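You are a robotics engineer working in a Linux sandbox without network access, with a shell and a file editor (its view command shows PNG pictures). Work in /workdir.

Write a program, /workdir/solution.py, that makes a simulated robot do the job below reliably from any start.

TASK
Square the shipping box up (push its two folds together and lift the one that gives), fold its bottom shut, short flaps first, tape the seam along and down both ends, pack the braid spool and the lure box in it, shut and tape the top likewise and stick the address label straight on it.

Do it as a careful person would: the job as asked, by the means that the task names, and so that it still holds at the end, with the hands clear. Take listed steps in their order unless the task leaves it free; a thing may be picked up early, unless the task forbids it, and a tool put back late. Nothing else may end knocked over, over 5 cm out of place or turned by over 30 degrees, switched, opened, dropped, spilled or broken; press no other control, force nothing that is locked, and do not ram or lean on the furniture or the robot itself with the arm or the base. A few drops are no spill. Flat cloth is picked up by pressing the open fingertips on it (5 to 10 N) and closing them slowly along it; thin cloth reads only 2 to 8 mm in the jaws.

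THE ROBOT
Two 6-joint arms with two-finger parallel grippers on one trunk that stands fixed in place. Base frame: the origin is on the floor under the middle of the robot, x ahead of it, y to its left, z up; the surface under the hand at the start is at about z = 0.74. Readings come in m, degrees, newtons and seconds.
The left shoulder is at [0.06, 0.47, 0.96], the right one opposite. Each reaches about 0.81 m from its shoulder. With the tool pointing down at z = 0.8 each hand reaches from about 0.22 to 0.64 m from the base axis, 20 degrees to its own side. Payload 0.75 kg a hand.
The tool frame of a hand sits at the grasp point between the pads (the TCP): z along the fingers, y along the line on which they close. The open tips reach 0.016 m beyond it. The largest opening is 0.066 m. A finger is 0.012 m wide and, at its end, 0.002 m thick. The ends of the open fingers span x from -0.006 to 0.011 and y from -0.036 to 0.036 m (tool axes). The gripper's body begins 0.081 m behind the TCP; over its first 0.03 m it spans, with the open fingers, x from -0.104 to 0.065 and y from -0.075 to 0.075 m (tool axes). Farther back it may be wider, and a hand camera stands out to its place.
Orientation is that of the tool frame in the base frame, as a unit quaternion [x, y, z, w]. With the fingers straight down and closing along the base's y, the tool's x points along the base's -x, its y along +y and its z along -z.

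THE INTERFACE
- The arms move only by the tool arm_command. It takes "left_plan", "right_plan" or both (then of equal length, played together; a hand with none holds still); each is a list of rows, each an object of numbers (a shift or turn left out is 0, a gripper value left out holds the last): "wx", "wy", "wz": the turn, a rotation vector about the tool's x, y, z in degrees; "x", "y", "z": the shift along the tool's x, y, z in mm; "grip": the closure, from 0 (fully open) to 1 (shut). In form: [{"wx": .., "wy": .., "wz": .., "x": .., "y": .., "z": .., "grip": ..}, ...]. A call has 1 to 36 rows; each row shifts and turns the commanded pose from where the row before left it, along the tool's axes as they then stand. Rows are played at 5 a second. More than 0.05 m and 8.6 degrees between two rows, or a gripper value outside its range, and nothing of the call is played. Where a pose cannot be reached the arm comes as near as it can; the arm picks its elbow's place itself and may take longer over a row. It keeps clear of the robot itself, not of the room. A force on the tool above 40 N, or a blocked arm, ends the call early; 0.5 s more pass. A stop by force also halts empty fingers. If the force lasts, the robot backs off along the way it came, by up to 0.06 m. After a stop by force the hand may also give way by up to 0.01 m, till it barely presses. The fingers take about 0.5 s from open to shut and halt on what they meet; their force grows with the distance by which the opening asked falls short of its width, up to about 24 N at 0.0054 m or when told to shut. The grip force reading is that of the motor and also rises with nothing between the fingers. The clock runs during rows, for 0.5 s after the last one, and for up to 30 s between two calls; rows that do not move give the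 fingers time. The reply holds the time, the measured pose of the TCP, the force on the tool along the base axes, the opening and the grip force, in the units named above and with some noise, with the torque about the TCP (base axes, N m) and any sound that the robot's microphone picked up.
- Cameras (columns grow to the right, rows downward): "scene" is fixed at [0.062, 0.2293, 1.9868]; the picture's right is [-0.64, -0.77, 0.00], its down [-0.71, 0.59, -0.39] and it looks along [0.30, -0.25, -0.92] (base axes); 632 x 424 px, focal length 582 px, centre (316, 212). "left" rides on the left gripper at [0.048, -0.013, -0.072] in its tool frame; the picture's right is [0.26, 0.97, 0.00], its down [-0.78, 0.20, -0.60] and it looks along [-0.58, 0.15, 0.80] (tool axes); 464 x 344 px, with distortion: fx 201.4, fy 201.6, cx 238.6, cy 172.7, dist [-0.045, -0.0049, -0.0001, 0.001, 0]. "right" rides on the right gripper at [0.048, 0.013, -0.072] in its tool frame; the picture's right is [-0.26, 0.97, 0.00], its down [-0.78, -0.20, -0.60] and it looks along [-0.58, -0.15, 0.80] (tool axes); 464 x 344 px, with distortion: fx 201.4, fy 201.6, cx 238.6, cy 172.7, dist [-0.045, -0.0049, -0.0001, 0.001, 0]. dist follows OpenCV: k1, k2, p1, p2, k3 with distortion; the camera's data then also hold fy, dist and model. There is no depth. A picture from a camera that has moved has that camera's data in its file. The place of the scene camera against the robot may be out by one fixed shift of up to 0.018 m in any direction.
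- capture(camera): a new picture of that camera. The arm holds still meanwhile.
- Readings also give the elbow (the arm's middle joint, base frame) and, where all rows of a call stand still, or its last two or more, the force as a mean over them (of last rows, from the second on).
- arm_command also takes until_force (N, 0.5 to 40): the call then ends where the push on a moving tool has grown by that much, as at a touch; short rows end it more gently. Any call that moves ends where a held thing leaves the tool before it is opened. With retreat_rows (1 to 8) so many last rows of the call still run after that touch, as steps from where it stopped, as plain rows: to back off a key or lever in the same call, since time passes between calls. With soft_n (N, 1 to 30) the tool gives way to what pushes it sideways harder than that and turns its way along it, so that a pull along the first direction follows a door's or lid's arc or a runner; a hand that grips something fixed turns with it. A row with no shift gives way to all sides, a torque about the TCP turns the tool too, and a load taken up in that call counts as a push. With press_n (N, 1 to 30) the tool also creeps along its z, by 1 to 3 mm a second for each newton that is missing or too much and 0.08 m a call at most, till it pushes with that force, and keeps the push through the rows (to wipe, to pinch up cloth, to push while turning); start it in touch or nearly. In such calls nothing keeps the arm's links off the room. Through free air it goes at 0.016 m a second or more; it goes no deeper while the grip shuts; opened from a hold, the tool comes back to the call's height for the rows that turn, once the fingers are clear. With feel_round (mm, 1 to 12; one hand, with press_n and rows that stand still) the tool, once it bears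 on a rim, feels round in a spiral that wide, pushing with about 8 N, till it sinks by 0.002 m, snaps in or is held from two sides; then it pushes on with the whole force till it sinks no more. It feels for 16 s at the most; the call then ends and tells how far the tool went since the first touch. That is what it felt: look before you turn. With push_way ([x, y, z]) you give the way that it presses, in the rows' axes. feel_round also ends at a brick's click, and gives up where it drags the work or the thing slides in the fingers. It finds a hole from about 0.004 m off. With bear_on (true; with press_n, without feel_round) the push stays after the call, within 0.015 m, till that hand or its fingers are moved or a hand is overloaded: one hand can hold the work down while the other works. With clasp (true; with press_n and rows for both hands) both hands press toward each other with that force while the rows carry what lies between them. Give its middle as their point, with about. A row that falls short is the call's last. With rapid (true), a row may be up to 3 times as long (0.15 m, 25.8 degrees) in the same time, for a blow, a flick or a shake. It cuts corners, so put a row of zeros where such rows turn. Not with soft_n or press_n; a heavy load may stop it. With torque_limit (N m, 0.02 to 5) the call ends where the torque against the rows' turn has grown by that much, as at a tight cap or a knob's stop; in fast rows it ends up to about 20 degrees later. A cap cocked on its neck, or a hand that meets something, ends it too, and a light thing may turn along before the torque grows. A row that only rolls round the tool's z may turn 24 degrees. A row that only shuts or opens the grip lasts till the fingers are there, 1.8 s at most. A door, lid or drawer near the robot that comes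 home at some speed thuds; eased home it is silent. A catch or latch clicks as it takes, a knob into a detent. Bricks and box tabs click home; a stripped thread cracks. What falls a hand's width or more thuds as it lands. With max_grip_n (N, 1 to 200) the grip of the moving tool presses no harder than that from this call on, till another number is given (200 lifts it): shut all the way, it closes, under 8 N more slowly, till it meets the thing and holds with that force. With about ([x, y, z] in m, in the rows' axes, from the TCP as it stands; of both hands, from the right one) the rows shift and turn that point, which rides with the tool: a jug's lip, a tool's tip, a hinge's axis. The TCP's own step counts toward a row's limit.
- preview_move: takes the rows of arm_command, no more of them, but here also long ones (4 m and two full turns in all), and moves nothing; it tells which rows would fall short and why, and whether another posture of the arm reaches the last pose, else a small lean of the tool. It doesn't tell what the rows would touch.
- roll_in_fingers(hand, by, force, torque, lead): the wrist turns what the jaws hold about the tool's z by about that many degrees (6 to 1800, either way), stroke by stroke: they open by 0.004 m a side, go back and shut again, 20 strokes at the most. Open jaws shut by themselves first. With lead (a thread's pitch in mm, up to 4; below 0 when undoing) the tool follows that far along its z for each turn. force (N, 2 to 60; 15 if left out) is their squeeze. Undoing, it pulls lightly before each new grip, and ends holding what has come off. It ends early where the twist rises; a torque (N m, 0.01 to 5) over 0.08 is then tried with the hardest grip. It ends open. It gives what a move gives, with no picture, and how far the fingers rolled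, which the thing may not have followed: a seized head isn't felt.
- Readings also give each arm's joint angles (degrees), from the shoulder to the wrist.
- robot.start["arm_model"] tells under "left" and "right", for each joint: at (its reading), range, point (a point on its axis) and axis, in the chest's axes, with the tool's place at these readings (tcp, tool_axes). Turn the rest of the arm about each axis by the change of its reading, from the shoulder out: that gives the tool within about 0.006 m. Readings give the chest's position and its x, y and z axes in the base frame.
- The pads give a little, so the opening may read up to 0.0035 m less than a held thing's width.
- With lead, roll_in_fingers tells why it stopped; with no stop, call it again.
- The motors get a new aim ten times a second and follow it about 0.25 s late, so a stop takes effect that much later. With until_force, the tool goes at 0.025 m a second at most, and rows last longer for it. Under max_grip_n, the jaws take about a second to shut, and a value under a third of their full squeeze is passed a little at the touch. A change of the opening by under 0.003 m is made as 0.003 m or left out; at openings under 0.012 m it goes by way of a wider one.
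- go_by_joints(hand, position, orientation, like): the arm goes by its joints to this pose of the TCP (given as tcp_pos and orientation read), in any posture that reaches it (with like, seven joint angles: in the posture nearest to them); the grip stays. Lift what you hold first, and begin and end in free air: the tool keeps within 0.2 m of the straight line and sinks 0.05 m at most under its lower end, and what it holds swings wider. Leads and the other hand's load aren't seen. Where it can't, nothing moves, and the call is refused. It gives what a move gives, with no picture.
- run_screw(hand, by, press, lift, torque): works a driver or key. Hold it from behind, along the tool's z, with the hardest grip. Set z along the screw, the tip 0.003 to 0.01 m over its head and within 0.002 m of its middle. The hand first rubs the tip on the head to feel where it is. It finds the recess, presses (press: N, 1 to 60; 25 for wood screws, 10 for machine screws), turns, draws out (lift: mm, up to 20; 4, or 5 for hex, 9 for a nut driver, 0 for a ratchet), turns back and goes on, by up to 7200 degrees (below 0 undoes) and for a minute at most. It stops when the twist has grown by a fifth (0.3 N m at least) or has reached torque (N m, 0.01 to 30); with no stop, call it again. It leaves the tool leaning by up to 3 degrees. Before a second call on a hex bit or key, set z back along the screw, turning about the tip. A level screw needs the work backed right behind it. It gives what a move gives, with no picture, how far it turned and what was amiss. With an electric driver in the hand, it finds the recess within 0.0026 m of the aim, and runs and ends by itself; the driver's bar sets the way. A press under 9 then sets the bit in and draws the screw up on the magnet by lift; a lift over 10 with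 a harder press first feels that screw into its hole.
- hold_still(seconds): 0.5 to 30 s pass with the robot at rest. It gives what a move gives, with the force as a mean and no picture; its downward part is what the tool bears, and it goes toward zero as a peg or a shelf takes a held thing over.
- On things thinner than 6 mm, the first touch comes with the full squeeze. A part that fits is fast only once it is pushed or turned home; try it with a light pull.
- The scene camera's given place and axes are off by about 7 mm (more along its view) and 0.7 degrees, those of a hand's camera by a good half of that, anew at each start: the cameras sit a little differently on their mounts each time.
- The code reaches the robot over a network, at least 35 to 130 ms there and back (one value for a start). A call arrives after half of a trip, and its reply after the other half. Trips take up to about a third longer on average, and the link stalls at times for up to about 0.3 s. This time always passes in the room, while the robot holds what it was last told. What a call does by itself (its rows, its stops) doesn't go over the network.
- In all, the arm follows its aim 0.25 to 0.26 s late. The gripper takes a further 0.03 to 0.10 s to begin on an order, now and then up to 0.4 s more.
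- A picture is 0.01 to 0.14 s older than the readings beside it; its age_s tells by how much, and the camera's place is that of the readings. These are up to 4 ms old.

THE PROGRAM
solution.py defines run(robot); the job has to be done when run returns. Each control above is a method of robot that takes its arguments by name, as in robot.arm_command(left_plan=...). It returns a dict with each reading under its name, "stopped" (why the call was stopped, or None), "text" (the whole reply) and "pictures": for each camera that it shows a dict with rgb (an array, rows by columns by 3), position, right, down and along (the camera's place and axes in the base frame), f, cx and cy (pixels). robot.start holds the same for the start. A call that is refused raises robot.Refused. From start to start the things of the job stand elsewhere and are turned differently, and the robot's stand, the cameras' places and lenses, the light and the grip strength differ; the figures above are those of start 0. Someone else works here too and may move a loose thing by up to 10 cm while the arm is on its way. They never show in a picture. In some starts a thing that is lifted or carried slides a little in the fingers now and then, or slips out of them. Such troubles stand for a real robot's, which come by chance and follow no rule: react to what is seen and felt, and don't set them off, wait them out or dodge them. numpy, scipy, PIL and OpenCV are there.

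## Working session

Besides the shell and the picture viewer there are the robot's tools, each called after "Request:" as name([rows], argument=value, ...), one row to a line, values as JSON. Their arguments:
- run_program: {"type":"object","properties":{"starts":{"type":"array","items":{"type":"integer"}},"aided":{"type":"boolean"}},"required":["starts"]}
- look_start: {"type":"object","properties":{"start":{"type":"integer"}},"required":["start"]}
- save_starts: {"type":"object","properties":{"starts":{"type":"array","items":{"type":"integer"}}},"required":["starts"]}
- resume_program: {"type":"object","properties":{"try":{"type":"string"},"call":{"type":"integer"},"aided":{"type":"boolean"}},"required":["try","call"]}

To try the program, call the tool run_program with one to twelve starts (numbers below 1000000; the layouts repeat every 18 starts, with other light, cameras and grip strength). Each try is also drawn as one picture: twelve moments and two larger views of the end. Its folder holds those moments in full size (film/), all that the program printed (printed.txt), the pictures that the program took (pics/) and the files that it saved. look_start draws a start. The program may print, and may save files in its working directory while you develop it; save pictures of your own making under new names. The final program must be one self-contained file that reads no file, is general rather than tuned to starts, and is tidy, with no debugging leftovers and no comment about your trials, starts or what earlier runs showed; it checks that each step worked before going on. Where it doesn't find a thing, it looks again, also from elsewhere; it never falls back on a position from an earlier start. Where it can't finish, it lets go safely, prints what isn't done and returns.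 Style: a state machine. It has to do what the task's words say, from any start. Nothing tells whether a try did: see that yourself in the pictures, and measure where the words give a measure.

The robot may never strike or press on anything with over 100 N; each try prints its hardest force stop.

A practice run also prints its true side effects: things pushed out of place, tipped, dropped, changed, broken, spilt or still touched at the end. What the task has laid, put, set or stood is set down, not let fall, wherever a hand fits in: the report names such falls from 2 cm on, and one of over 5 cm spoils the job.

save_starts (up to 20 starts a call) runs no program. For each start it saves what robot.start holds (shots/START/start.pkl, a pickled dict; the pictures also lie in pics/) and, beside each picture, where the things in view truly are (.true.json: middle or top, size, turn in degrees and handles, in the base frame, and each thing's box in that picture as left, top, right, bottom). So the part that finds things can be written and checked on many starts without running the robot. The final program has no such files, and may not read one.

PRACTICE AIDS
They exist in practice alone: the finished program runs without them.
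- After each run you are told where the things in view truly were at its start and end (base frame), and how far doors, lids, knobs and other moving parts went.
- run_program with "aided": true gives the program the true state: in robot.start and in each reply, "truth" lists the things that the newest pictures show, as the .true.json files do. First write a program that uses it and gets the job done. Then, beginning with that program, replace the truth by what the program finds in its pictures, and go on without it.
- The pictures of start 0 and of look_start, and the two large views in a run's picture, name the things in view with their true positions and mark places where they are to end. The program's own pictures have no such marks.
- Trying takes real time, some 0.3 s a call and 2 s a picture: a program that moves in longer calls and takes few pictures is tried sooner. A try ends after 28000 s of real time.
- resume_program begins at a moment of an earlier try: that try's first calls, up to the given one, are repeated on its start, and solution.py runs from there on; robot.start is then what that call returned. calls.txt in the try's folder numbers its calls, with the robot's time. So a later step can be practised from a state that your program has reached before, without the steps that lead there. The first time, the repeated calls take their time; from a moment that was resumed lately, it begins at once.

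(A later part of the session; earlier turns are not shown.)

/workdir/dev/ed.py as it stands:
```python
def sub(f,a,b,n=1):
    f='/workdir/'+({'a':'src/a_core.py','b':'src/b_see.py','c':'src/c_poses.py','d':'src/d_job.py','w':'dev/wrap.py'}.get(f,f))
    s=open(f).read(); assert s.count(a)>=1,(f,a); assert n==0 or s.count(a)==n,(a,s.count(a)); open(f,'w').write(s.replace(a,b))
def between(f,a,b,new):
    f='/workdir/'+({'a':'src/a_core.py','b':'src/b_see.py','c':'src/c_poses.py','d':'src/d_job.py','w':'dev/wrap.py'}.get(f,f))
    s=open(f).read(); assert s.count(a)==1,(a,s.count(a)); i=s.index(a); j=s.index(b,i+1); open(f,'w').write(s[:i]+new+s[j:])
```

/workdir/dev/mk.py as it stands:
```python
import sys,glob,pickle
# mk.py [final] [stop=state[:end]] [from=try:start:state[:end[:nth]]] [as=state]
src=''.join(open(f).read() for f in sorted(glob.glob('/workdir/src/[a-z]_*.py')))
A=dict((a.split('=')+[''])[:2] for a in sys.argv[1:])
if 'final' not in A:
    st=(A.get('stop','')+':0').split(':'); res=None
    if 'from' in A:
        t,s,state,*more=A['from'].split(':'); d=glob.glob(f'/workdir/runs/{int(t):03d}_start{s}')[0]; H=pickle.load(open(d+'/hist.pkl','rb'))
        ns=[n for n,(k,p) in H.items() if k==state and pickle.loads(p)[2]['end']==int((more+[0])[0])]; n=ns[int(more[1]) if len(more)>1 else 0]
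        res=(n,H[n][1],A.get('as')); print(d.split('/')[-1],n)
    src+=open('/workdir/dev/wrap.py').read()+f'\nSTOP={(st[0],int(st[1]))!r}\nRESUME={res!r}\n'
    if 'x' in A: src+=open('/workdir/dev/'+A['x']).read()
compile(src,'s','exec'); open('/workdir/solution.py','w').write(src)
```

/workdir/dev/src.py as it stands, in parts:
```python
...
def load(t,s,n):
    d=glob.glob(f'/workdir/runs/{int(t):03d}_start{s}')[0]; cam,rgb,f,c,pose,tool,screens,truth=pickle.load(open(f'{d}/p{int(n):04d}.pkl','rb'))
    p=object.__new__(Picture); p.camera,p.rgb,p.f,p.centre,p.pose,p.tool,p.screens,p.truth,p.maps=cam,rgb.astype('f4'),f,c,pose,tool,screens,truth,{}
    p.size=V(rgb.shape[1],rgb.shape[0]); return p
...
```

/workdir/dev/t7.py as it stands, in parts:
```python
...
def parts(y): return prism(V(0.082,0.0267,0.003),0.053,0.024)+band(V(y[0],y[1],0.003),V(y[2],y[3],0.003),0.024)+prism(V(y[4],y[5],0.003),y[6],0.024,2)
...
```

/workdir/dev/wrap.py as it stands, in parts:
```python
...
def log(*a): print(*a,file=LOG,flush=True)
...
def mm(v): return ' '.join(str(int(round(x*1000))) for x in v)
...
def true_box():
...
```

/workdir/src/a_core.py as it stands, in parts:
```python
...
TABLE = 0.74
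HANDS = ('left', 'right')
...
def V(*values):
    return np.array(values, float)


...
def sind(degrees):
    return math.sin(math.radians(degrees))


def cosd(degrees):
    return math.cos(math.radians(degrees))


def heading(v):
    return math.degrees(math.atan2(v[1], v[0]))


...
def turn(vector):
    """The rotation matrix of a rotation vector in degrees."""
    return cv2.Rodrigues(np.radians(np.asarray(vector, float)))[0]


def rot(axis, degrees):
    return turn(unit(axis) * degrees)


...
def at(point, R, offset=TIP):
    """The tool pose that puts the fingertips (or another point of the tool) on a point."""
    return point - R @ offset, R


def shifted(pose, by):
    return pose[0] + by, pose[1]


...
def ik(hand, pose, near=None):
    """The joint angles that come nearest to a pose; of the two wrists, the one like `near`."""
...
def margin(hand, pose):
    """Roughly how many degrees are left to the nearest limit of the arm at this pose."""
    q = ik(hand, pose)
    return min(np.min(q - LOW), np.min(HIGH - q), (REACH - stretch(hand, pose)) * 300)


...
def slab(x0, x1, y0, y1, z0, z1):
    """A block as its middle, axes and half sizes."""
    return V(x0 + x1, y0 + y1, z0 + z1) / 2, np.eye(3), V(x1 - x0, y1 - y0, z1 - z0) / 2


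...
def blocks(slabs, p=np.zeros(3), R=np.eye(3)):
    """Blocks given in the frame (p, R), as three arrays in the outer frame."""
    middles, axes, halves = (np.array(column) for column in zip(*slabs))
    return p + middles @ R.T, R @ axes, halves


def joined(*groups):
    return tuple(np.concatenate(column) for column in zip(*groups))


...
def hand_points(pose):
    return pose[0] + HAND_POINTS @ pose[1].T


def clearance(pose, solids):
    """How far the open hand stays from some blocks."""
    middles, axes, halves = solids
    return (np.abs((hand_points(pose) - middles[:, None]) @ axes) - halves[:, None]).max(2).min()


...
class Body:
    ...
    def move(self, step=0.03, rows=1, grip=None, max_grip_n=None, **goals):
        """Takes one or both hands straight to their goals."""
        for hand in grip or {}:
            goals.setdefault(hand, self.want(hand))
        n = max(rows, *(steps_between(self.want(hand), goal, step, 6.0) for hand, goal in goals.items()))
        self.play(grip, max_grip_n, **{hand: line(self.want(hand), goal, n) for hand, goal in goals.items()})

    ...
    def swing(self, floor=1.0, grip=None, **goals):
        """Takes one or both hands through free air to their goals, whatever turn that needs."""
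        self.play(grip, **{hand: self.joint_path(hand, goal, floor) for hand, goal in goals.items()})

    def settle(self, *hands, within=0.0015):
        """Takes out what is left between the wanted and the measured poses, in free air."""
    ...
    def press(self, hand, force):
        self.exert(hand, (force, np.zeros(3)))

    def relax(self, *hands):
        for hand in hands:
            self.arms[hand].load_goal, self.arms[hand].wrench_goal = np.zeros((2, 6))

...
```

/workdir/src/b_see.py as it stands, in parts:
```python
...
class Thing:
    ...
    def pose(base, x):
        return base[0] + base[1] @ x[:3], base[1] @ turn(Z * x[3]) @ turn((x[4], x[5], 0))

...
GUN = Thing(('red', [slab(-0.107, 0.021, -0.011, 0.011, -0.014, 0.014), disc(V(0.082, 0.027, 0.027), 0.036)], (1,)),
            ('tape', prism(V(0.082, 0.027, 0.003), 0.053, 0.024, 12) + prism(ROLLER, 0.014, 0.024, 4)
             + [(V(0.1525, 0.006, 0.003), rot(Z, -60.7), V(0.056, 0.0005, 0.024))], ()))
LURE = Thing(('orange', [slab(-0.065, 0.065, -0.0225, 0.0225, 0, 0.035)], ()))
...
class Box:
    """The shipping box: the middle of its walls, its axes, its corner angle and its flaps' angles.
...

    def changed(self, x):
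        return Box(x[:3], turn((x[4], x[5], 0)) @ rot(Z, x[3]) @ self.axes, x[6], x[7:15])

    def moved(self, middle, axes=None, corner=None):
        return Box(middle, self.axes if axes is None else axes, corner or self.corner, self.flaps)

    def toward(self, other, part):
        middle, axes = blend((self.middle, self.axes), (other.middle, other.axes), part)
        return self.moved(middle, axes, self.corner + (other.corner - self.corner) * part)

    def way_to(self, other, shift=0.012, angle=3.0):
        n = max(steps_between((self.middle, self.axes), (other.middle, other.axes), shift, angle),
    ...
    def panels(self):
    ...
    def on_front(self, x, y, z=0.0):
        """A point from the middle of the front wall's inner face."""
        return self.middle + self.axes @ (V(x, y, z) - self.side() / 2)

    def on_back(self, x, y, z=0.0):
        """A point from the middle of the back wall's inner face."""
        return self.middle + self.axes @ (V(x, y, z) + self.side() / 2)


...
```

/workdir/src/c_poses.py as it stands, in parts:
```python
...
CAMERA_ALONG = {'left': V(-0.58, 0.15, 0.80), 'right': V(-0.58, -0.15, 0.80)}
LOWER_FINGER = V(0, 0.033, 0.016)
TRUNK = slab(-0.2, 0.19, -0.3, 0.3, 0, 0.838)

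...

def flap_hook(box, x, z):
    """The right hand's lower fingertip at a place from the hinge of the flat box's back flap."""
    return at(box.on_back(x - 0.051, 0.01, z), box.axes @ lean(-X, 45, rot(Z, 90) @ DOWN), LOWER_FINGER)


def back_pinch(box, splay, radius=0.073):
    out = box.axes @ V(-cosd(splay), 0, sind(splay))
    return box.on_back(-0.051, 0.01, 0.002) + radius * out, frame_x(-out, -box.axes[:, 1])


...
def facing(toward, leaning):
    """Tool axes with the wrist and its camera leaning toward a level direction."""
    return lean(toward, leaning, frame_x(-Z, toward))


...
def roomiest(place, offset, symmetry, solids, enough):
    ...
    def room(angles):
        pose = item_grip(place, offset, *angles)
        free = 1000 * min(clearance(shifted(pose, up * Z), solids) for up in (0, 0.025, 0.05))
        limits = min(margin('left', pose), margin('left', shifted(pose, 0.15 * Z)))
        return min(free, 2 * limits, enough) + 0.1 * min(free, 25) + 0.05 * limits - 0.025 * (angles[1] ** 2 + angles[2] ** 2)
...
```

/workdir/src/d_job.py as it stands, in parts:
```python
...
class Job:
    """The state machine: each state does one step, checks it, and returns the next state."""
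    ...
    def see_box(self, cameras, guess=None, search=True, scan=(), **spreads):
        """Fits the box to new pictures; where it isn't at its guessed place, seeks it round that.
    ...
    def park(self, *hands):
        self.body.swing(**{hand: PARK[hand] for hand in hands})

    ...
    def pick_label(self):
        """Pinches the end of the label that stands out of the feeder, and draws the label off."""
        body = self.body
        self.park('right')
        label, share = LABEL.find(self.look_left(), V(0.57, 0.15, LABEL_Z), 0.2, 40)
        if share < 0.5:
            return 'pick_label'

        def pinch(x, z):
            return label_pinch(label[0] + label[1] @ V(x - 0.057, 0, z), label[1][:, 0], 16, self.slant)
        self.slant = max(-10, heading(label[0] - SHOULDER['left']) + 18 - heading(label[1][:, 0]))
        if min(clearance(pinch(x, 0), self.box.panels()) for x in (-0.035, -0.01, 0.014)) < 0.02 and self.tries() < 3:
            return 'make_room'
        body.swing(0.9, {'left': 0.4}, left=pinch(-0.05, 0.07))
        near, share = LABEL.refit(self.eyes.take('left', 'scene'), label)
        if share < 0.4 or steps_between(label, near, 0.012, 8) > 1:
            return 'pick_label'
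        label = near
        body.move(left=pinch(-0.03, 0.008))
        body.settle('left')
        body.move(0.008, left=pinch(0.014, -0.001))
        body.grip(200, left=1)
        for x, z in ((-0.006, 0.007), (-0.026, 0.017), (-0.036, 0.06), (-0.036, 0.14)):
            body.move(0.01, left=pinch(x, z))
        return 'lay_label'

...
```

```bash
cd /workdir && grep -v "cap \|fit " runs/102_start43/log.txt | sed 's/\[[-0-9? ]*\]//' | cut -c1-190
```

```text
== place_blank end 0 at call 44 cpu 0
      seen 398 -174 747 yaw 90 up 0.00 c2  ERR -2 1 0 [0.  0.  0.4] c0
@@ variant open 17 0.7435 open 30 0.75 15 right
   margins [24, 41]
#46 t121 |l 397 52 839 e 0 -1 2 F -7 7 2 w66.1 g0 |r 400 -405 840 e 0 -1 -1 F 2 -1 2 w66.1 g0 || 400 -175 747 yaw 90 up 0.00 c2 
      seen 398 -174 747 yaw 90 up 0.00 c2  ERR -2 1 0 [-0.2 -0.   0.4] c0
#50 t124 |l 395 50 766 e -2 1 -1 F -5 6 2 w66.1 g0 |r 400 -394 775 e 0 6 4 F -4 3 13 w65.8 g0 || 400 -175 747 yaw 90 up 0.00 c2 
#51 t125 |l 399 45 759 e 2 -2 2 F -5 6 3 w66.1 g0 |r 401 -394 764 e 1 5 3 F -5 2 12 w65.5 g0 || 400 -175 747 yaw 90 up 0.00 c2 
#52 t126 |l 399 44 758 e 2 -3 1 F 7 -6 -1 w65.8 g0 |r 401 -394 764 e 1 5 3 F -5 4 17 w65.2 g0
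#53 t127 |l 398 46 758 e 1 -1 1 F 7 -7 -1 w65.8 g0 |r 402 -395 764 e 2 4 3 F -6 5 18 w65.5 g0
#54 t128 |l 399 43 758 e 2 3 1 F -6 8 6 w66.1 g0 |r 405 -394 764 e 5 -3 3 F -2 -0 15 w65.5 g0 || 400 -175 747 yaw 90 up 0.00 c2 
#55 t131 |l 394 35 759 e -3 -6 2 F 5 3 7 w66.1 g0 |r 404 -393 764 e 4 0 3 F -2 -8 17 w66.1 g0 || 395 -177 747 yaw 89 up 0.00 c2 
#56 t134 |l 394 34 759 e -3 -7 2 F 6 8 7 w66.1 g0 |r 404 -393 764 e 4 0 3 F -1 -16 15 w66.1 g0 || 396 -177 747 yaw 89 up 0.00 c2 
#57 t136 |l 394 34 759 e -3 -7 2 F 4 17 9 w66.1 g0 |r 403 -392 765 e 3 0 4 F -1 -22 14 w66.1 g0 || 396 -177 747 yaw 89 up 0.00 c2 
#58 t138 |l 394 34 759 e -3 -7 2 F 4 17 8 w66.1 g0 |r 396 -391 770 e -3 1 -3 F 4 -21 -4 w66.1 g0 || 398 -177 748 yaw 90 up 0.00 c3 
#59 t139 |l 394 34 759 e -3 -7 2 F 6 17 9 w66.1 g0 |r 396 -390 781 e -4 1 -4 F 3 -22 -3 w66.1 g0 || 398 -177 754 yaw 90 up 0.00 c7 
#60 t141 |l 394 34 759 e -3 -7 2 F 5 16 7 w66.1 g0 |r 396 -387 799 e -4 0 -3 F 2 -21 -1 w66.1 g0 || 398 -176 763 yaw 90 up 0.00 c13 
@@ result 398 -176 763 yaw 90 up 0.00 c13  13.0
#64 t144 |l 394 34 759 e -3 -7 2 F 2 19 11 w66.1 g0 |r 397 -391 766 e -2 1 5 F -9 -25 23 w64.7 g0 || 398 -177 747 yaw 90 up 0.00 c2 
#65 t148 |l 394 38 759 e -3 -3 2 F -2 2 1 w66.1 g0 |r 400 -395 759 e 0 -2 -2 F -4 3 10 w65.8 g0 || 398 -177 747 yaw 91 up 0.00 c2 
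#66 t150 |l 397 56 832 e 0 3 -5 F 6 -6 -3 w66.1 g0 |r 402 -410 836 e 2 -5 -5 F 0 0 -4 w66.1 g0 || 398 -178 747 yaw 91 up 0.00 c2 
#67 t157 |l 299 421 1048 e -1 1 -2 F 6 -2 3 w66.1 g0 |r 301 -524 1078 e 1 -4 -2 F 0 1 -3 w66.1 g0 || 398 -177 747 yaw 91 up 0.00 c2 
      seen 397 -177 747 yaw 91 up 0.00 c2  ERR -1 1 0 [-0.2 -0.   0.2] c0
@@ variant open 17 0.7435 open 30 0.752 24 right
   margins [24, 41]
#69 t162 |l 393 51 835 e -1 0 -2 F -6 6 0 w66.1 g0 |r 401 -412 839 e 1 -5 -4 F 1 -2 3 w66.1 g0 || 398 -177 747 yaw 91 up 0.00 c2 
      seen 397 -177 747 yaw 91 up 0.00 c2  ERR -2 0 0 [-0.2 -0.   0.2] c0
#73 t165 |l 391 50 763 e -3 3 -4 F -5 6 3 w66.1 g0 |r 398 -407 770 e -1 -3 -3 F -1 1 6 w65.8 g0 || 398 -177 747 yaw 91 up 0.00 c2 
#74 t166 |l 394 45 758 e 0 1 1 F -6 8 4 w65.8 g0 |r 401 -404 764 e 1 -3 1 F -6 0 15 w65.2 g0 || 398 -177 747 yaw 91 up 0.00 c2 
#75 t167 |l 396 45 758 e 2 1 1 F -3 6 7 w66.1 g0 |r 402 -404 763 e 3 -3 0 F -3 -1 14 w65.2 g0
#76 t168 |l 396 44 758 e 2 0 1 F 1 1 9 w66.1 g0 |r 401 -404 763 e 2 -3 0 F -2 -1 13 w65.8 g0
#77 t170 |l 398 41 758 e 4 3 1 F -7 9 7 w66.1 g0 |r 401 -397 761 e 1 -3 -1 F 3 0 4 w66.1 g0 || 398 -178 747 yaw 91 up 0.00 c2 
#78 t173 |l 396 35 758 e 2 -4 1 F 5 10 9 w66.1 g0 |r 395 -392 759 e -4 3 -4 F 1 -14 5 w66.1 g0 || 398 -178 747 yaw 90 up 0.00 c2 
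#79 t175 |l 396 34 759 e 2 -4 1 F 6 22 12 w66.1 g0 |r 394 -392 759 e -6 3 -4 F 0 -26 3 w66.1 g0 || 397 -178 748 yaw 90 up 0.01 c2 
#80 t176 |l 394 36 759 e 0 -3 2 F -5 6 2 w66.1 g0 |r 394 -392 759 e -5 4 -4 F 2 0 1 w65.8 g0 || 397 -177 748 yaw 90 up 0.01 c2 
    !! stopped in row 3 (right hand): the arm was blocked (hand on something outside); the commanded pose is now the measured one 
@@ trouble stopped in row 3 (right hand): the arm was blocked (hand on something outside); the commanded pose is now the measured one
#81 t179 |l 398 46 845 e 4 -4 8 F 5 -6 -2 w66.1 g0 |r 404 -409 847 e 5 -1 4 F -0 0 -4 w66.1 g0 || 401 -180 747 yaw 90 up 0.00 c2 
#82 t185 |l 299 420 1050 e -1 0 0 F 4 -1 2 w66.1 g0 |r 299 -521 1085 e -1 -1 5 F -0 1 -3 w66.1 g0 || 402 -180 747 yaw 90 up 0.00 c2 
      seen 400 -179 747 yaw 90 up 0.00 c2  ERR -2 1 0 [-0.2 -0.   0.5] c0
@@ variant shut 35 0.7435 shut 40 0.75 15 right
   margins [26, 38]
#84 t190 |l 402 44 850 e 5 -5 15 F -5 4 2 w0.0 g22 |r 405 -408 844 e 3 0 3 F 0 -1 2 w0.0 g22 || 401 -180 747 yaw 90 up 0.00 c2 
      seen 400 -179 747 yaw 90 up 0.00 c2  ERR -2 1 0 [-0.1 -0.   0.5] c0
#88 t192 |l 405 39 780 e 7 -6 15 F -4 5 3 w0.0 g22 |r 410 -405 784 e 9 -1 14 F -11 -1 26 w0.0 g22 || 401 -180 747 yaw 90 up 0.00 c2 
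#89 t194 |l 403 37 770 e 6 -6 14 F -1 1 -1 w0.0 g23 |r 416 -405 785 e 14 -3 24 F 3 0 0 w0.0 g0
    !! stopped in row 3 (right hand): the force on the tool passed its limit at 41 N (the readings are from after the stop); the commanded pose is now the me 
@@ trouble stopped in row 3 (right hand): the force on the tool passed its limit at 41 N (the readings are from after the stop); the commanded pose is now the measured one
#90 t196 |l 401 48 846 e 3 0 10 F 4 -4 -3 w0.0 g22 |r 403 -409 843 e 1 -1 2 F 5 -1 -4 w0.0 g0 || 401 -180 747 yaw 90 up 0.00 c2 
#91 t201 |l 299 421 1055 e -1 1 5 F 4 -2 2 w0.0 g22 |r 298 -522 1084 e -2 -2 4 F 2 0 -2 w0.0 g0 || 402 -180 747 yaw 90 up 0.00 c2 
      seen 400 -179 747 yaw 90 up 0.00 c2  ERR -2 1 0 [-0.1 -0.   0.5] c0
@@ variant shut 35 0.7445 shut 40 0.752 24 right
   margins [26, 38]
#93 t206 |l 403 45 853 e 5 -4 17 F -6 5 2 w0.0 g23 |r 404 -409 846 e 2 -1 3 F 1 -0 3 w0.0 g0 || 401 -180 747 yaw 90 up 0.00 c2 
      seen 400 -179 747 yaw 90 up 0.00 c2  ERR -2 1 0 [-0.1 -0.   0.5] c0
#97 t208 |l 403 41 785 e 6 -4 19 F 4 -4 -4 w0.0 g22 |r 404 -406 785 e 2 -2 12 F 0 0 3 w0.0 g0 || 401 -180 747 yaw 90 up 0.00 c2 
    !! stopped in row 8 (right hand): the force on the tool passed its limit at 40 N (the readings are from after the stop); the commanded pose is now the me 
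@@ trouble stopped in row 8 (right hand): the force on the tool passed its limit at 40 N (the readings are from after the stop); the commanded pose is now the measured one
#98 t210 |l 402 44 854 e 4 -5 17 F 5 -5 -4 w0.0 g22 |r 405 -407 847 e 3 0 4 F -0 1 -5 w0.0 g0 || 401 -180 747 yaw 90 up 0.00 c2 
#99 t215 |l 297 421 1058 e -3 1 8 F 5 -2 2 w0.0 g22 |r 298 -522 1084 e -2 -2 4 F 0 1 -4 w0.0 g0 || 402 -180 747 yaw 90 up 0.00 c2 
```

```bash
cd /workdir && cp -r src src_hook && cat > dev/push.py <<'E'

def fold_pose(hand, box, out, z, leaning):
    way = (1 if hand == 'left' else -1) * box.axes[:, 1]
    point = V(*(box.middle + way * (0.205 + out))[:2], z)
    return at(point, facing(-way, -leaning), V(0.006, 0, 0.016))
def corner_of(body, h):
    p, R = body.pose(h); return p + R @ V(0.006, 0, 0.016)
def exp(self):
    body = self.body
    for ll, rl, rz, F in VARIANTS:
        box = self.see_box(['scene'], place=0.02, yaw=4)
        L = {'left': ll, 'right': rl}
        def hands(out, zl, zr):
            return {h: fold_pose(h, box, out, z, L[h]) for h, z in zip(HANDS, (zl, zr))}
        try:
            body.swing(0.78, {h: 0 for h in HANDS}, **hands(0.008, 0.79, 0.79))
            body.move(0.01, **hands(0.008, 0.755, 0.755))
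            body.move(0.003, **hands(0.007, 0.738, 0.738))
            table = [corner_of(body, h)[2] for h in HANDS]
            zr = table[1] + rz if rz else 0.738
            body.move(0.002, **hands(0.006, 0.74, zr))
            if rz: body.settle('right', within=0.0008)
            for f in (F * 0.4, F):
                for h, s in zip(HANDS, (-1, 1)): body.press(h, s * f * box.axes[:, 1])
                body.move(rows=10, **hands(0, 0.74, zr))
            c = [corner_of(body, h) for h in HANDS]; res = []
            for a in (4, 8, 14):
                g = hands(0, 0.74, max(zr, table[1])); g['right'] = shifted(g['right'], 0.17 * (sind(a) * Z + (1 - cosd(a)) * box.axes[:, 1]))
                body.move(rows=5, **g)
                t = true_box(); res.append(t and round(t.corner, 1))
            log('@@', ll, rl, rz, F, 'table', mm(table), 'held at', (1000 * (V(c[0][2], c[1][2]) - table)).round(1), 'apart', round(1000 * np.linalg.norm(c[0] - c[1]), 1), '->', res, round(1000 * np.linalg.norm(corner_of(body, 'left') - corner_of(body, 'right')), 1))
            body.move(rows=8, **hands(0, 0.74, max(zr, table[1]) + 0.004))
            body.relax(*HANDS)
            body.move(rows=int(F) + 2, **hands(0, 0.745, max(zr, table[1]) + 0.004))
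        except Trouble as e:
            log('@@ trouble', e)
        body.relax(*HANDS)
        body.move(0.01, **hands(0.008, 0.79, 0.79))
    self.park(*HANDS)
Job.place_blank = exp
VARIANTS = [(17, 17, 0, 14), (17, 17, 0.004, 14), (17, 17, 0.007, 14), (17, 17, 0.010, 14),
            (17, 17, 0.007, 8), (10, 10, 0.007, 14), (10, 17, 0.007, 14), (22, 22, 0, 14), (22, 22, 0.005, 10), (22, 22, 0.008, 10)]
E
python3 dev/mk.py from=100:43:place_blank x=push.py
```

```text
100_start43 44
```

Request:
resume_program(try="100_start43", call=44, aided=true)

```text
start 43: the program ran to its end; ended at 382 s after 146 calls; force stops 0; side effects: none; picture: runs/103_start43/film.png
truly, at the start (base frame, m): braid spool middle [0.394, 0.173, 0.76], turned -99.0 degrees; shipping box inside top [0.355, -0.09, 0.828], turned -90.0 degrees; lure box middle [0.249, 0.2, 0.757], turned 90.0 degrees; address label middle [0.52, 0.14, 0.815], turned -90.0 degrees; shipping box left bottom flap middle [0.31, -0.055, 0.749], turned to 0.0 degrees (shut 90.0, open 0.0); shipping box front bottom flap middle [0.306, -0.09, 0.742], turned to 0.0 degrees (shut 90.0, open 0.0); shipping box left wall middle [0.4, -0.055, 0.749], turned to 2.0 degrees (shut 90.0, open 0.0); shipping box left top flap middle [0.49, -0.055, 0.749], turned to 0.0 degrees (shut 90.0, open 0.0); shipping box back bottom flap middle [0.306, -0.26, 0.752], turned to 0.0 degrees (shut 90.0, open 0.0); shipping box front top flap middle [0.494, -0.09, 0.742], turned to 0.0 degrees (shut 90.0, open 0.0); shipping box back wall middle [0.4, -0.26, 0.752], turned to 178.0 degrees (shut 90.0, open 0.0); label feeder middle [0.546, 0.14, 0.777], turned -90.0 degrees; shipping box back top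 flap middle [0.494, -0.26, 0.752], turned to 0.0 degrees (shut 90.0, open 0.0); black crank grip middle [0.43, 0.485, 0.766], turned -90.0 degrees; leaflet middle [0.734, -0.175, 0.873], turned -90.0 degrees
truly, at the end (base frame, m): shipping box middle [0.394, -0.091, 0.742], turned -91.0 degrees; braid spool middle [0.394, 0.173, 0.76], turned -99.0 degrees; shipping box inside top [0.35, -0.09, 0.828], turned -91.0 degrees; lure box middle [0.249, 0.2, 0.757], turned 90.0 degrees; address label middle [0.52, 0.14, 0.815], turned -90.0 degrees; black crank grip middle [0.43, 0.485, 0.766], turned -90.0 degrees; red tape gun middle [0.412, -0.514, 0.769], turned 3.0 degrees; flanged drag sleeve middle [0.43, 0.57, 0.759], turned -90.0 degrees; gold cap nut middle [0.5, 0.5, 0.757], turned -90.0 degrees; black drag washer middle [0.5, 0.57, 0.759], turned -90.0 degrees; parts board middle [0.505, 0.585, 0.751], turned -90.0 degrees; crank arm middle [0.573, 0.51, 0.772], turned -180.0 degrees; shipping box right bottom flap middle [0.3, -0.294, 0.746], turned to 0.2 degrees (shut 90.0, open 0.0); shipping box back bottom flap middle [0.297, -0.258, 0.753], turned to 0.1 degrees (shut 90.0, open 0.0); shipping box back wall middle [0.391, -0.261, 0.753], turned to 177.4 degrees (shut 90.0, open 0.0)
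truly, parts that move: shipping box left bottom flap turns from 90 (shut) to 0 (open) degrees: 0 at the start, 0 to 0.1 on the way, 0 at the end; shipping box front bottom flap turns from 90 (shut) to 0 (open) degrees: 0 at the start, 0 to 0.4 on the way, 0.2 at the end; shipping box left wall turns from 90 (shut) to 0 (open) degrees: 2 at the start, 2 to 18.1 on the way, 2.6 at the end; shipping box left top flap turns from 90 (shut) to 0 (open) degrees: 0 at the start, -0.3 to 0.2 on the way, -0.3 at the end; shipping box back bottom flap turns from 90 (shut) to 0 (open) degrees: 0 at the start, 0 to 0.1 on the way, 0.1 at the end; shipping box front top flap turns from 90 (shut) to 0 (open) degrees: 0 at the start, 0 to 0.6 on the way, 0.6 at the end; shipping box back wall turns from 90 (shut) to 0 (open) degrees: 178 at the start, 161.9 to 178 on the way, 177.4 at the end; shipping box back top flap turns from 90 (shut) to 0 (open) degrees: 0 at the start, 0 to 0.1 on the way, -0 at the end
Not done: square the box up, fold the bottom shut, tape the bottom, pack the box, fold the top shut, tape the top, stick the label on
```

```bash
cd /workdir; grep "@@" runs/103_start43/log.txt | cut -c1-200; grep -v "cap \|fit " runs/103_start43/log.txt | sed 's/\[[-0-9? ]*\]//; s/w6[0-9.]* g0//g' | cut -c1-170 | sed -n 1,14p
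```

```text
@@ 17 17 0 14 table 743 742 held at [-0.2 -0. ] apart 414.8 -> [2.0, 2.0, 2.0] 414.5
@@ 17 17 0.004 14 table 743 742 held at [-0.1  3.8] apart 415.5 -> [4.7, 9.2, 16.3] 411.4
@@ 17 17 0.007 14 table 743 742 held at [-0.2  5.3] apart 415.3 -> [5.9, 10.1, 17.3] 410.9
@@ 17 17 0.01 14 table 743 742 held at [0.2 9.9] apart 414.9 -> [5.7, 9.7, 16.4] 411.8
@@ 17 17 0.007 8 table 743 742 held at [-0.4  7.2] apart 415.0 -> [5.9, 10.0, 16.9] 411.4
@@ 10 10 0.007 14 table 742 741 held at [1.2 4.2] apart 415.4 -> [6.3, 11.3, 18.1] 411.3
@@ 10 17 0.007 14 table 742 742 held at [1.3 6.3] apart 415.0 -> [5.5, 10.4, 17.3] 410.9
@@ 22 22 0 14 table 743 743 held at [2.3 0.1] apart 413.2 -> [6.0, 10.3, 17.5] 408.8
@@ 22 22 0.005 10 table 743 743 held at [0.2 4.8] apart 415.3 -> [6.0, 10.3, 16.7] 411.6
@@ 22 22 0.008 10 table 744 743 held at [-0.1  6. ] apart 415.1 -> [6.3, 10.6, 17.8] 410.8
== place_blank end 0 at call 44 cpu 1
      seen 398 -174 747 yaw 90 up 0.00 c2  ERR -2 1 0 [-0.1 -0.   0.4] c0
#46 t121 |l 397 48 805 e 1 -1 2 F -7 8 2  |r 400 -397 802 e 0 0 -2 F 2 -1 2  || 400 -175 747 yaw 90 up 0.00 c2 
#47 t123 |l 399 47 772 e 2 -3 3 F 3 -2 3  |r 401 -395 770 e 1 2 1 F 1 0 4 
#48 t124 |l 398 47 756 e 2 -1 5 F -6 6 7  |r 400 -393 756 e 0 3 4 F -6 -1 16  || 400 -174 747 yaw 90 up 0.00 c2 
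#49 t125 |l 399 45 757 e 2 -2 3 F -5 7 2  |r 400 -393 756 e 0 2 4 F -5 -2 20 
#50 t128 |l 398 43 756 e 2 1 3 F -8 20 8  |r 400 -393 756 e 0 -4 4 F -5 -16 21  || 400 -176 747 yaw 90 up 0.00 c2 
#51 t131 |l 399 42 756 e 2 0 3 F -4 31 12  |r 400 -394 756 e 0 -4 4 F -7 -29 19  || 400 -176 747 yaw 90 up 0.00 c2 
#52 t132 |l 399 42 756 e 2 0 3 F -6 32 15  |r 399 -393 765 e -1 -4 -2 F 1 -26 -4  || 400 -176 751 yaw 90 up 0.00 c2 
#53 t134 |l 399 42 756 e 2 0 3 F -6 32 14  |r 399 -393 777 e -1 -5 -2 F 4 -25 -5  || 400 -176 757 yaw 90 up 0.00 c2 
#54 t136 |l 399 42 756 e 2 0 3 F -2 29 11  |r 400 -391 796 e 0 -7 -1 F 2 -27 -1  || 400 -175 766 yaw 90 up 0.00 c2 
@@ 17 17 0 14 table 743 742 held at [-0.2 -0. ] apart 414.8 -> [2.0, 2.0, 2.0] 414.5
#55 t138 |l 399 42 756 e 2 0 3 F -2 27 13 w66.1 g1 |r 400 -393 759 e 0 -4 -1 F 0 -24 2  || 400 -176 748 yaw 90 up 0.00 c2 
#56 t142 |l 398 44 757 e 1 2 -2 F -3 4 -3  |r 400 -393 758 e 0 -4 -2 F 1 -1 -0  || 400 -175 747 yaw 90 up 0.00 c2 
```

```bash
cd /workdir && cat dev/ed.py && python3 - <<'E'
import sys; sys.path.insert(0,'dev')
from src import *
out={}
for d in sorted(glob.glob('/workdir/runs/*_start*')):
    t,s=d.split('/')[-1].split('_start'); t=int(t); s=int(s)
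    if t<67: continue
    o=out.setdefault(s%18,{})
    if len(o)>=7: continue
    for f in sorted(glob.glob(d+'/p00[0-4][0-9].pkl'))[:18]:
        if int(f[-8:-4])>43: continue
        tr=pickle.load(open(f,'rb'))[-1]
        if not tr: continue
        for x in tr:
            if x['name'] in('shipping box','braid spool','lure box','red tape gun','leaflet','address label','label feeder'): o.setdefault(x['name'],x)
pickle.dump(out,open('dev/lay.pkl','wb'))
for k in sorted(out):
    o=out[k]; print(k,' | '.join(f"{n.split()[-1][:4]} {o[n]['centre'][0]:.3f} {o[n]['centre'][1]:.3f} {o[n]['yaw']:.0f}" for n in('shipping box','red tape gun','leaflet','address label') if n in o),len(o))
print(out[0]['red tape gun'],out[0]['leaflet'],out[0]['label feeder'])
E
```

```text
def sub(f,a,b,n=1):
    f='/workdir/'+({'a':'src/a_core.py','b':'src/b_see.py','c':'src/c_poses.py','d':'src/d_job.py','w':'dev/wrap.py'}.get(f,f))
    s=open(f).read(); assert s.count(a)>=1,(f,a); assert n==0 or s.count(a)==n,(a,s.count(a)); open(f,'w').write(s.replace(a,b))
def between(f,a,b,new):
    f='/workdir/'+({'a':'src/a_core.py','b':'src/b_see.py','c':'src/c_poses.py','d':'src/d_job.py','w':'dev/wrap.py'}.get(f,f))
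    s=open(f).read(); assert s.count(a)==1,(a,s.count(a)); i=s.index(a); j=s.index(b,i+1); open(f,'w').write(s[:i]+new+s[j:])
0 box 0.400 -0.090 -90 | gun 0.414 -0.491 10 | leaf 0.734 -0.175 -90 | labe 0.520 0.140 -90 7
1 box 0.384 -0.011 -107 | gun 0.450 -0.395 24 | leaf 0.734 -0.075 -90 | labe 0.551 0.245 -115 7
2 box 0.400 -0.090 -90 | gun 0.414 -0.491 10 | leaf 0.734 -0.175 -90 | labe 0.520 0.140 -90 7
3 box 0.400 -0.140 -90 | gun 0.414 -0.541 10 | leaf 0.734 -0.225 -90 | labe 0.520 0.090 -90 7
4 box 0.450 -0.090 -90 | gun 0.464 -0.491 10 | leaf 0.784 -0.175 -90 | labe 0.570 0.140 -90 7
5 box 0.385 -0.166 -77 | gun 0.414 -0.545 7 | leaf 0.725 -0.243 -92 | labe 0.560 0.111 -92 7
6 box 0.329 -0.102 -75 | gun 0.428 -0.533 -1 | leaf 0.713 -0.150 -94 | labe 0.552 0.164 -93 7
7 box 0.400 -0.090 -90 | gun 0.414 -0.491 10 | leaf 0.734 -0.175 -90 | labe 0.520 0.140 -90 7
8 box 0.450 -0.140 -90 | gun 0.464 -0.541 10 | leaf 0.784 -0.225 -90 | labe 0.570 0.090 -90 7
9 box 0.342 -0.052 -74 | gun 0.417 -0.408 4 | leaf 0.719 -0.178 -94 | labe 0.563 0.175 -92 7
10 box 0.379 -0.121 -81 | gun 0.485 -0.496 11 | leaf 0.712 -0.171 -89 | labe 0.513 0.147 -73 7
11 box 0.450 -0.140 -90 | gun 0.464 -0.541 10 | leaf 0.784 -0.225 -90 | labe 0.570 0.090 -90 7
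12 box 0.401 -0.121 -77 | gun 0.611 -0.518 11 | leaf 0.790 -0.160 -99 | labe 0.654 0.146 -72 7
13 box 0.459 -0.132 -84 | gun 0.441 -0.520 15 | leaf 0.750 -0.236 -99 | labe 0.550 0.080 -87 7
14 box 0.380 -0.106 -88 | gun 0.506 -0.536 -13 | leaf 0.752 -0.178 -82 | labe 0.611 0.128 -84 7
15 box 0.433 -0.047 -99 | gun 0.455 -0.421 -5 | leaf 0.760 -0.160 -89 | labe 0.643 0.171 -92 7
16 box 0.463 -0.074 -73 | gun 0.524 -0.423 3 | leaf 0.774 -0.082 -89 | labe 0.553 0.155 -93 7
17 box 0.447 -0.120 -83 | gun 0.545 -0.488 20 | leaf 0.810 -0.142 -86 | labe 0.590 0.139 -88 7
{'name': 'red tape gun', 'centre': [0.414, -0.491, 0.769], 'size': [0.307, 0.125, 0.058], 'yaw': 10.0, 'tilt': 0, 'foot_top_z': [0.74, 0.798], 'handles': [[0.325, -0.524, 0.769]]} {'name': 'leaflet', 'centre': [0.734, -0.175, 0.873], 'size': [0.42, 0.193, 0.265], 'yaw': -90.0, 'tilt': 0, 'foot_top_z': [0.74, 1.005]} {'name': 'label feeder', 'centre': [0.546, 0.14, 0.777], 'size': [0.12, 0.118, 0.075], 'yaw': -90.0, 'tilt': 0, 'foot_top_z': [0.74, 0.815]}
```

```bash
cd /workdir && python3 - <<'E'
import sys; sys.path.insert(0,'dev')
from ed import *
between('a','def clearance(pose, solids):','\n\n# -----','''def clearance(points, solids):
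    """How far some points stay from some blocks."""
    middles, axes, halves = solids
    return (np.abs((points - middles[:, None]) @ axes) - halves[:, None]).max(2).min()
''')
sub('c','clearance(shifted(pose, up * Z), solids)','clearance(hand_points(pose) + up * Z, solids)')
sub('d','clearance(pinch(x, 0), self.box.panels())','clearance(hand_points(pinch(x, 0)), self.box.panels())')
sub('c','LOWER_FINGER = V(0, 0.033, 0.016)\n','''TIP_EDGE = V(0.008, 0, 0.016)
PUSH_ROOM = np.array([(x, side * y, 0) for side in (1, -1) for half, y in ((0.136, 0.205), (0.055, 0.245))
                      for x in np.linspace(-half, half, 7)])
''')
between('c','def flap_hook(','def back_pinch(','''def fold_push(hand, box, out=0.0, up=0.0, leaning=14):
    """Both open fingertips against a fold of the lying box, so far outside and above that."""
    side, fold = (1, box.on_front(0, 0.12)) if hand == 'left' else (-1, box.on_back(0, -0.12))
    way = side * box.axes[:, 1]
    return at(fold + out * way + up * Z, facing(-way, -leaning), TIP_EDGE)


def push_place(box, solids):
    """The flat box at the nearest place where it and the hands at its folds have room."""
    def footprint(one):
        return one.middle + PUSH_ROOM @ one.axes.T

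    def room(goal):
        free = min(clearance(footprint(goal), solids), farthest + 0.012 - footprint(goal)[:, 0].max(), 0.012)
        limits = min(margin('left', fold_push('left', goal)), 2)
        return 1000 * free + 3 * limits - 60 * np.linalg.norm(footprint(goal) - footprint(box), axis=1).max()
    farthest = max(0.6, footprint(box)[:, 0].max())
    return max((box.moved((x, box.middle[1] + aside, box.middle[2]), rot(Z, yaw)) for x in np.linspace(0.4, 0.48, 9)
                for aside in np.linspace(-0.1, 0.1, 41) for yaw in range(-8, 9, 4)), key=room)


''')
sub('b','''    def changed(self, x):
        return Box(x[:3], turn((x[4], x[5], 0)) @ rot(Z, x[3]) @ self.axes, x[6], x[7:15])
''','''    def changed(self, x):
        box = Box(x[:3], turn((x[4], x[5], 0)) @ rot(Z, x[3]) @ self.axes, x[6], x[7:15])
        box.middle[2] += self.axes[2] @ (box.side() - self.side()) / 2
        return box

    def opened(self, corner):
        """The box with another corner angle and its front wall where it is."""
        box = self.moved(self.middle, corner=corner)
        box.middle += self.on_front(0, 0) - box.on_front(0, 0)
        return box
''')
E
python3 - <<'E'
import sys; sys.path.insert(0,'/workdir/dev')
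from src import *
L=pickle.load(open('/workdir/dev/lay.pkl','rb'))
ims=[]
for k in sorted(L):
    o=L[k]; P=lambda n,d=0:(V(*o[n]['centre'][:2],TABLE),rot(Z,o[n]['yaw']+d))
    p,R=P('shipping box',90); box=Box(p+R@V(0,-0.085,0.007),R,2)
    g,G=P('red tape gun'); g=g+G@V(-0.05,-0.017,0.029)
    lp,LR=P('address label',90); lp[2]=0.815
    solids=joined(blocks([slab(-0.057, 0, -0.038, 0.038, -0.03, 0), slab(-0.034, 0.085, -0.06, 0.06, -0.075, 0)],lp,LR),blocks([slab(-0.028, 0.028, -0.028, 0.028, 0, 0.04)],P('braid spool')[0]),blocks(LURE.parts[0][1],*P('lure box',90)),*[blocks(part[1],g,G) for part in GUN.parts])
    t=time.time(); goal=push_place(box,solids); t=time.time()-t
    print(k,mm(box.middle),round(heading(box.axes[:,0])),'->',mm(goal.middle),round(heading(goal.axes[:,0])),'free',round(1000*clearance(box.middle+PUSH_ROOM@box.axes.T,solids)),round(1000*clearance(goal.middle+PUSH_ROOM@goal.axes.T,solids)),'hands',[round(1000*clearance(hand_points(fold_push(h,goal,0.008,-0.002)),solids)) for h in HANDS],'marg',[round(margin(h,fold_push(h,goal))) for h in HANDS],'pinch',round(margin('right',back_pinch(goal.opened(40),28))),ik('right',back_pinch(goal.opened(40),28)).round(),round(t,1), o['lure box']['size'])
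E
```

```text
0 400 -175 747 0 -> 450 -170 747 0 free -7 4 hands [13, 30] marg [17, 40] pinch 42 [ 70.  13. 136. -91.  56.  54.] 0.7 [0.13, 0.045, 0.035]
1 359 -92 747 -17 -> 400 -102 747 -8 free 2 3 hands [16, 14] marg [26, 48] pinch 46 [ 83.  24. 114. -70.  70.  45.] 0.4 [0.13, 0.045, 0.035]
2 400 -175 747 0 -> 400 -165 747 0 free 3 12 hands [20, 20] marg [24, 46] pinch 41 [ 80.  12. 137. -83.  61.  55.] 0.4 [0.13, 0.045, 0.035]
3 400 -225 747 0 -> 400 -215 747 0 free 3 12 hands [20, 20] marg [17, 46] pinch 31 [ 78.   6. 147. -87.  60.  60.] 0.4 [0.13, 0.045, 0.035]
4 450 -175 747 0 -> 400 -200 747 -4 free -7 9 hands [27, 14] marg [17, 48] pinch 38 [ 80.  10. 140. -81.  63.  57.] 0.4 [0.13, 0.045, 0.035]
5 404 -249 747 13 -> 400 -249 747 8 free 1 1 hands [24, 17] marg [15, 41] pinch 17 [  69.   -3.  161. -106.   54.   66.] 0.4 [0.13, 0.045, 0.035]
6 351 -184 747 15 -> 400 -184 747 8 free 37 23 hands [29, 41] marg [25, 42] pinch 29 [ 75.   5. 149. -97.  55.  61.] 0.4 [0.13, 0.045, 0.035]
7 400 -175 747 0 -> 400 -165 747 0 free 3 12 hands [20, 20] marg [24, 46] pinch 41 [ 80.  12. 137. -83.  61.  55.] 0.4 [0.13, 0.045, 0.035]
8 450 -225 747 0 -> 400 -225 747 8 free -7 12 hands [22, 20] marg [19, 42] pinch 21 [  72.    0.  157. -103.   54.   64.] 0.4 [0.13, 0.045, 0.035]
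9 365 -134 747 16 -> 400 -89 747 8 free 1 12 hands [26, 33] marg [35, 40] pinch 49 [ 80.  16. 129. -88.  57.  50.] 0.4 [0.13, 0.045, 0.035]
10 392 -205 747 9 -> 420 -195 747 -4 free 1 12 hands [16, 14] marg [14, 46] pinch 40 [ 76.  11. 138. -83.  61.  55.] 0.4 [0.13, 0.045, 0.035]
11 450 -225 747 0 -> 450 -215 747 0 free 3 12 hands [20, 20] marg [7, 40] pinch 34 [ 66.   8. 144. -97.  54.  58.] 0.4 [0.13, 0.045, 0.035]
12 420 -204 747 13 -> 430 -224 747 8 free -7 14 hands [28, 53] marg [16, 38] pinch 24 [  63.    2.  154. -110.   51.   65.] 0.5 [0.13, 0.045, 0.035]
13 468 -217 747 6 -> 400 -197 747 8 free 1 12 hands [26, 28] marg [23, 42] pinch 27 [ 74.   4. 151. -99.  55.  62.] 0.4 [0.13, 0.045, 0.035]
14 383 -191 747 2 -> 400 -191 747 0 free 48 48 hands [51, 52] marg [21, 46] pinch 35 [ 79.   9. 143. -85.  60.  57.] 0.4 [0.13, 0.045, 0.035]
15 420 -131 747 -9 -> 410 -131 747 -8 free 7 12 hands [51, 14] marg [22, 48] pinch 49 [ 81.  21. 121. -73.  68.  48.] 0.4 [0.13, 0.045, 0.035]
16 488 -155 747 17 -> 410 -140 747 8 free 1 14 hands [39, 14] marg [29, 40] pinch 38 [ 75.  11. 140. -94.  55.  56.] 0.4 [0.13, 0.045, 0.035]
17 457 -204 747 7 -> 440 -194 747 4 free 1 13 hands [28, 14] marg [17, 39] pinch 33 [  67.    8.  145. -100.   53.   59.] 0.4 [0.13, 0.045, 0.035]
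```

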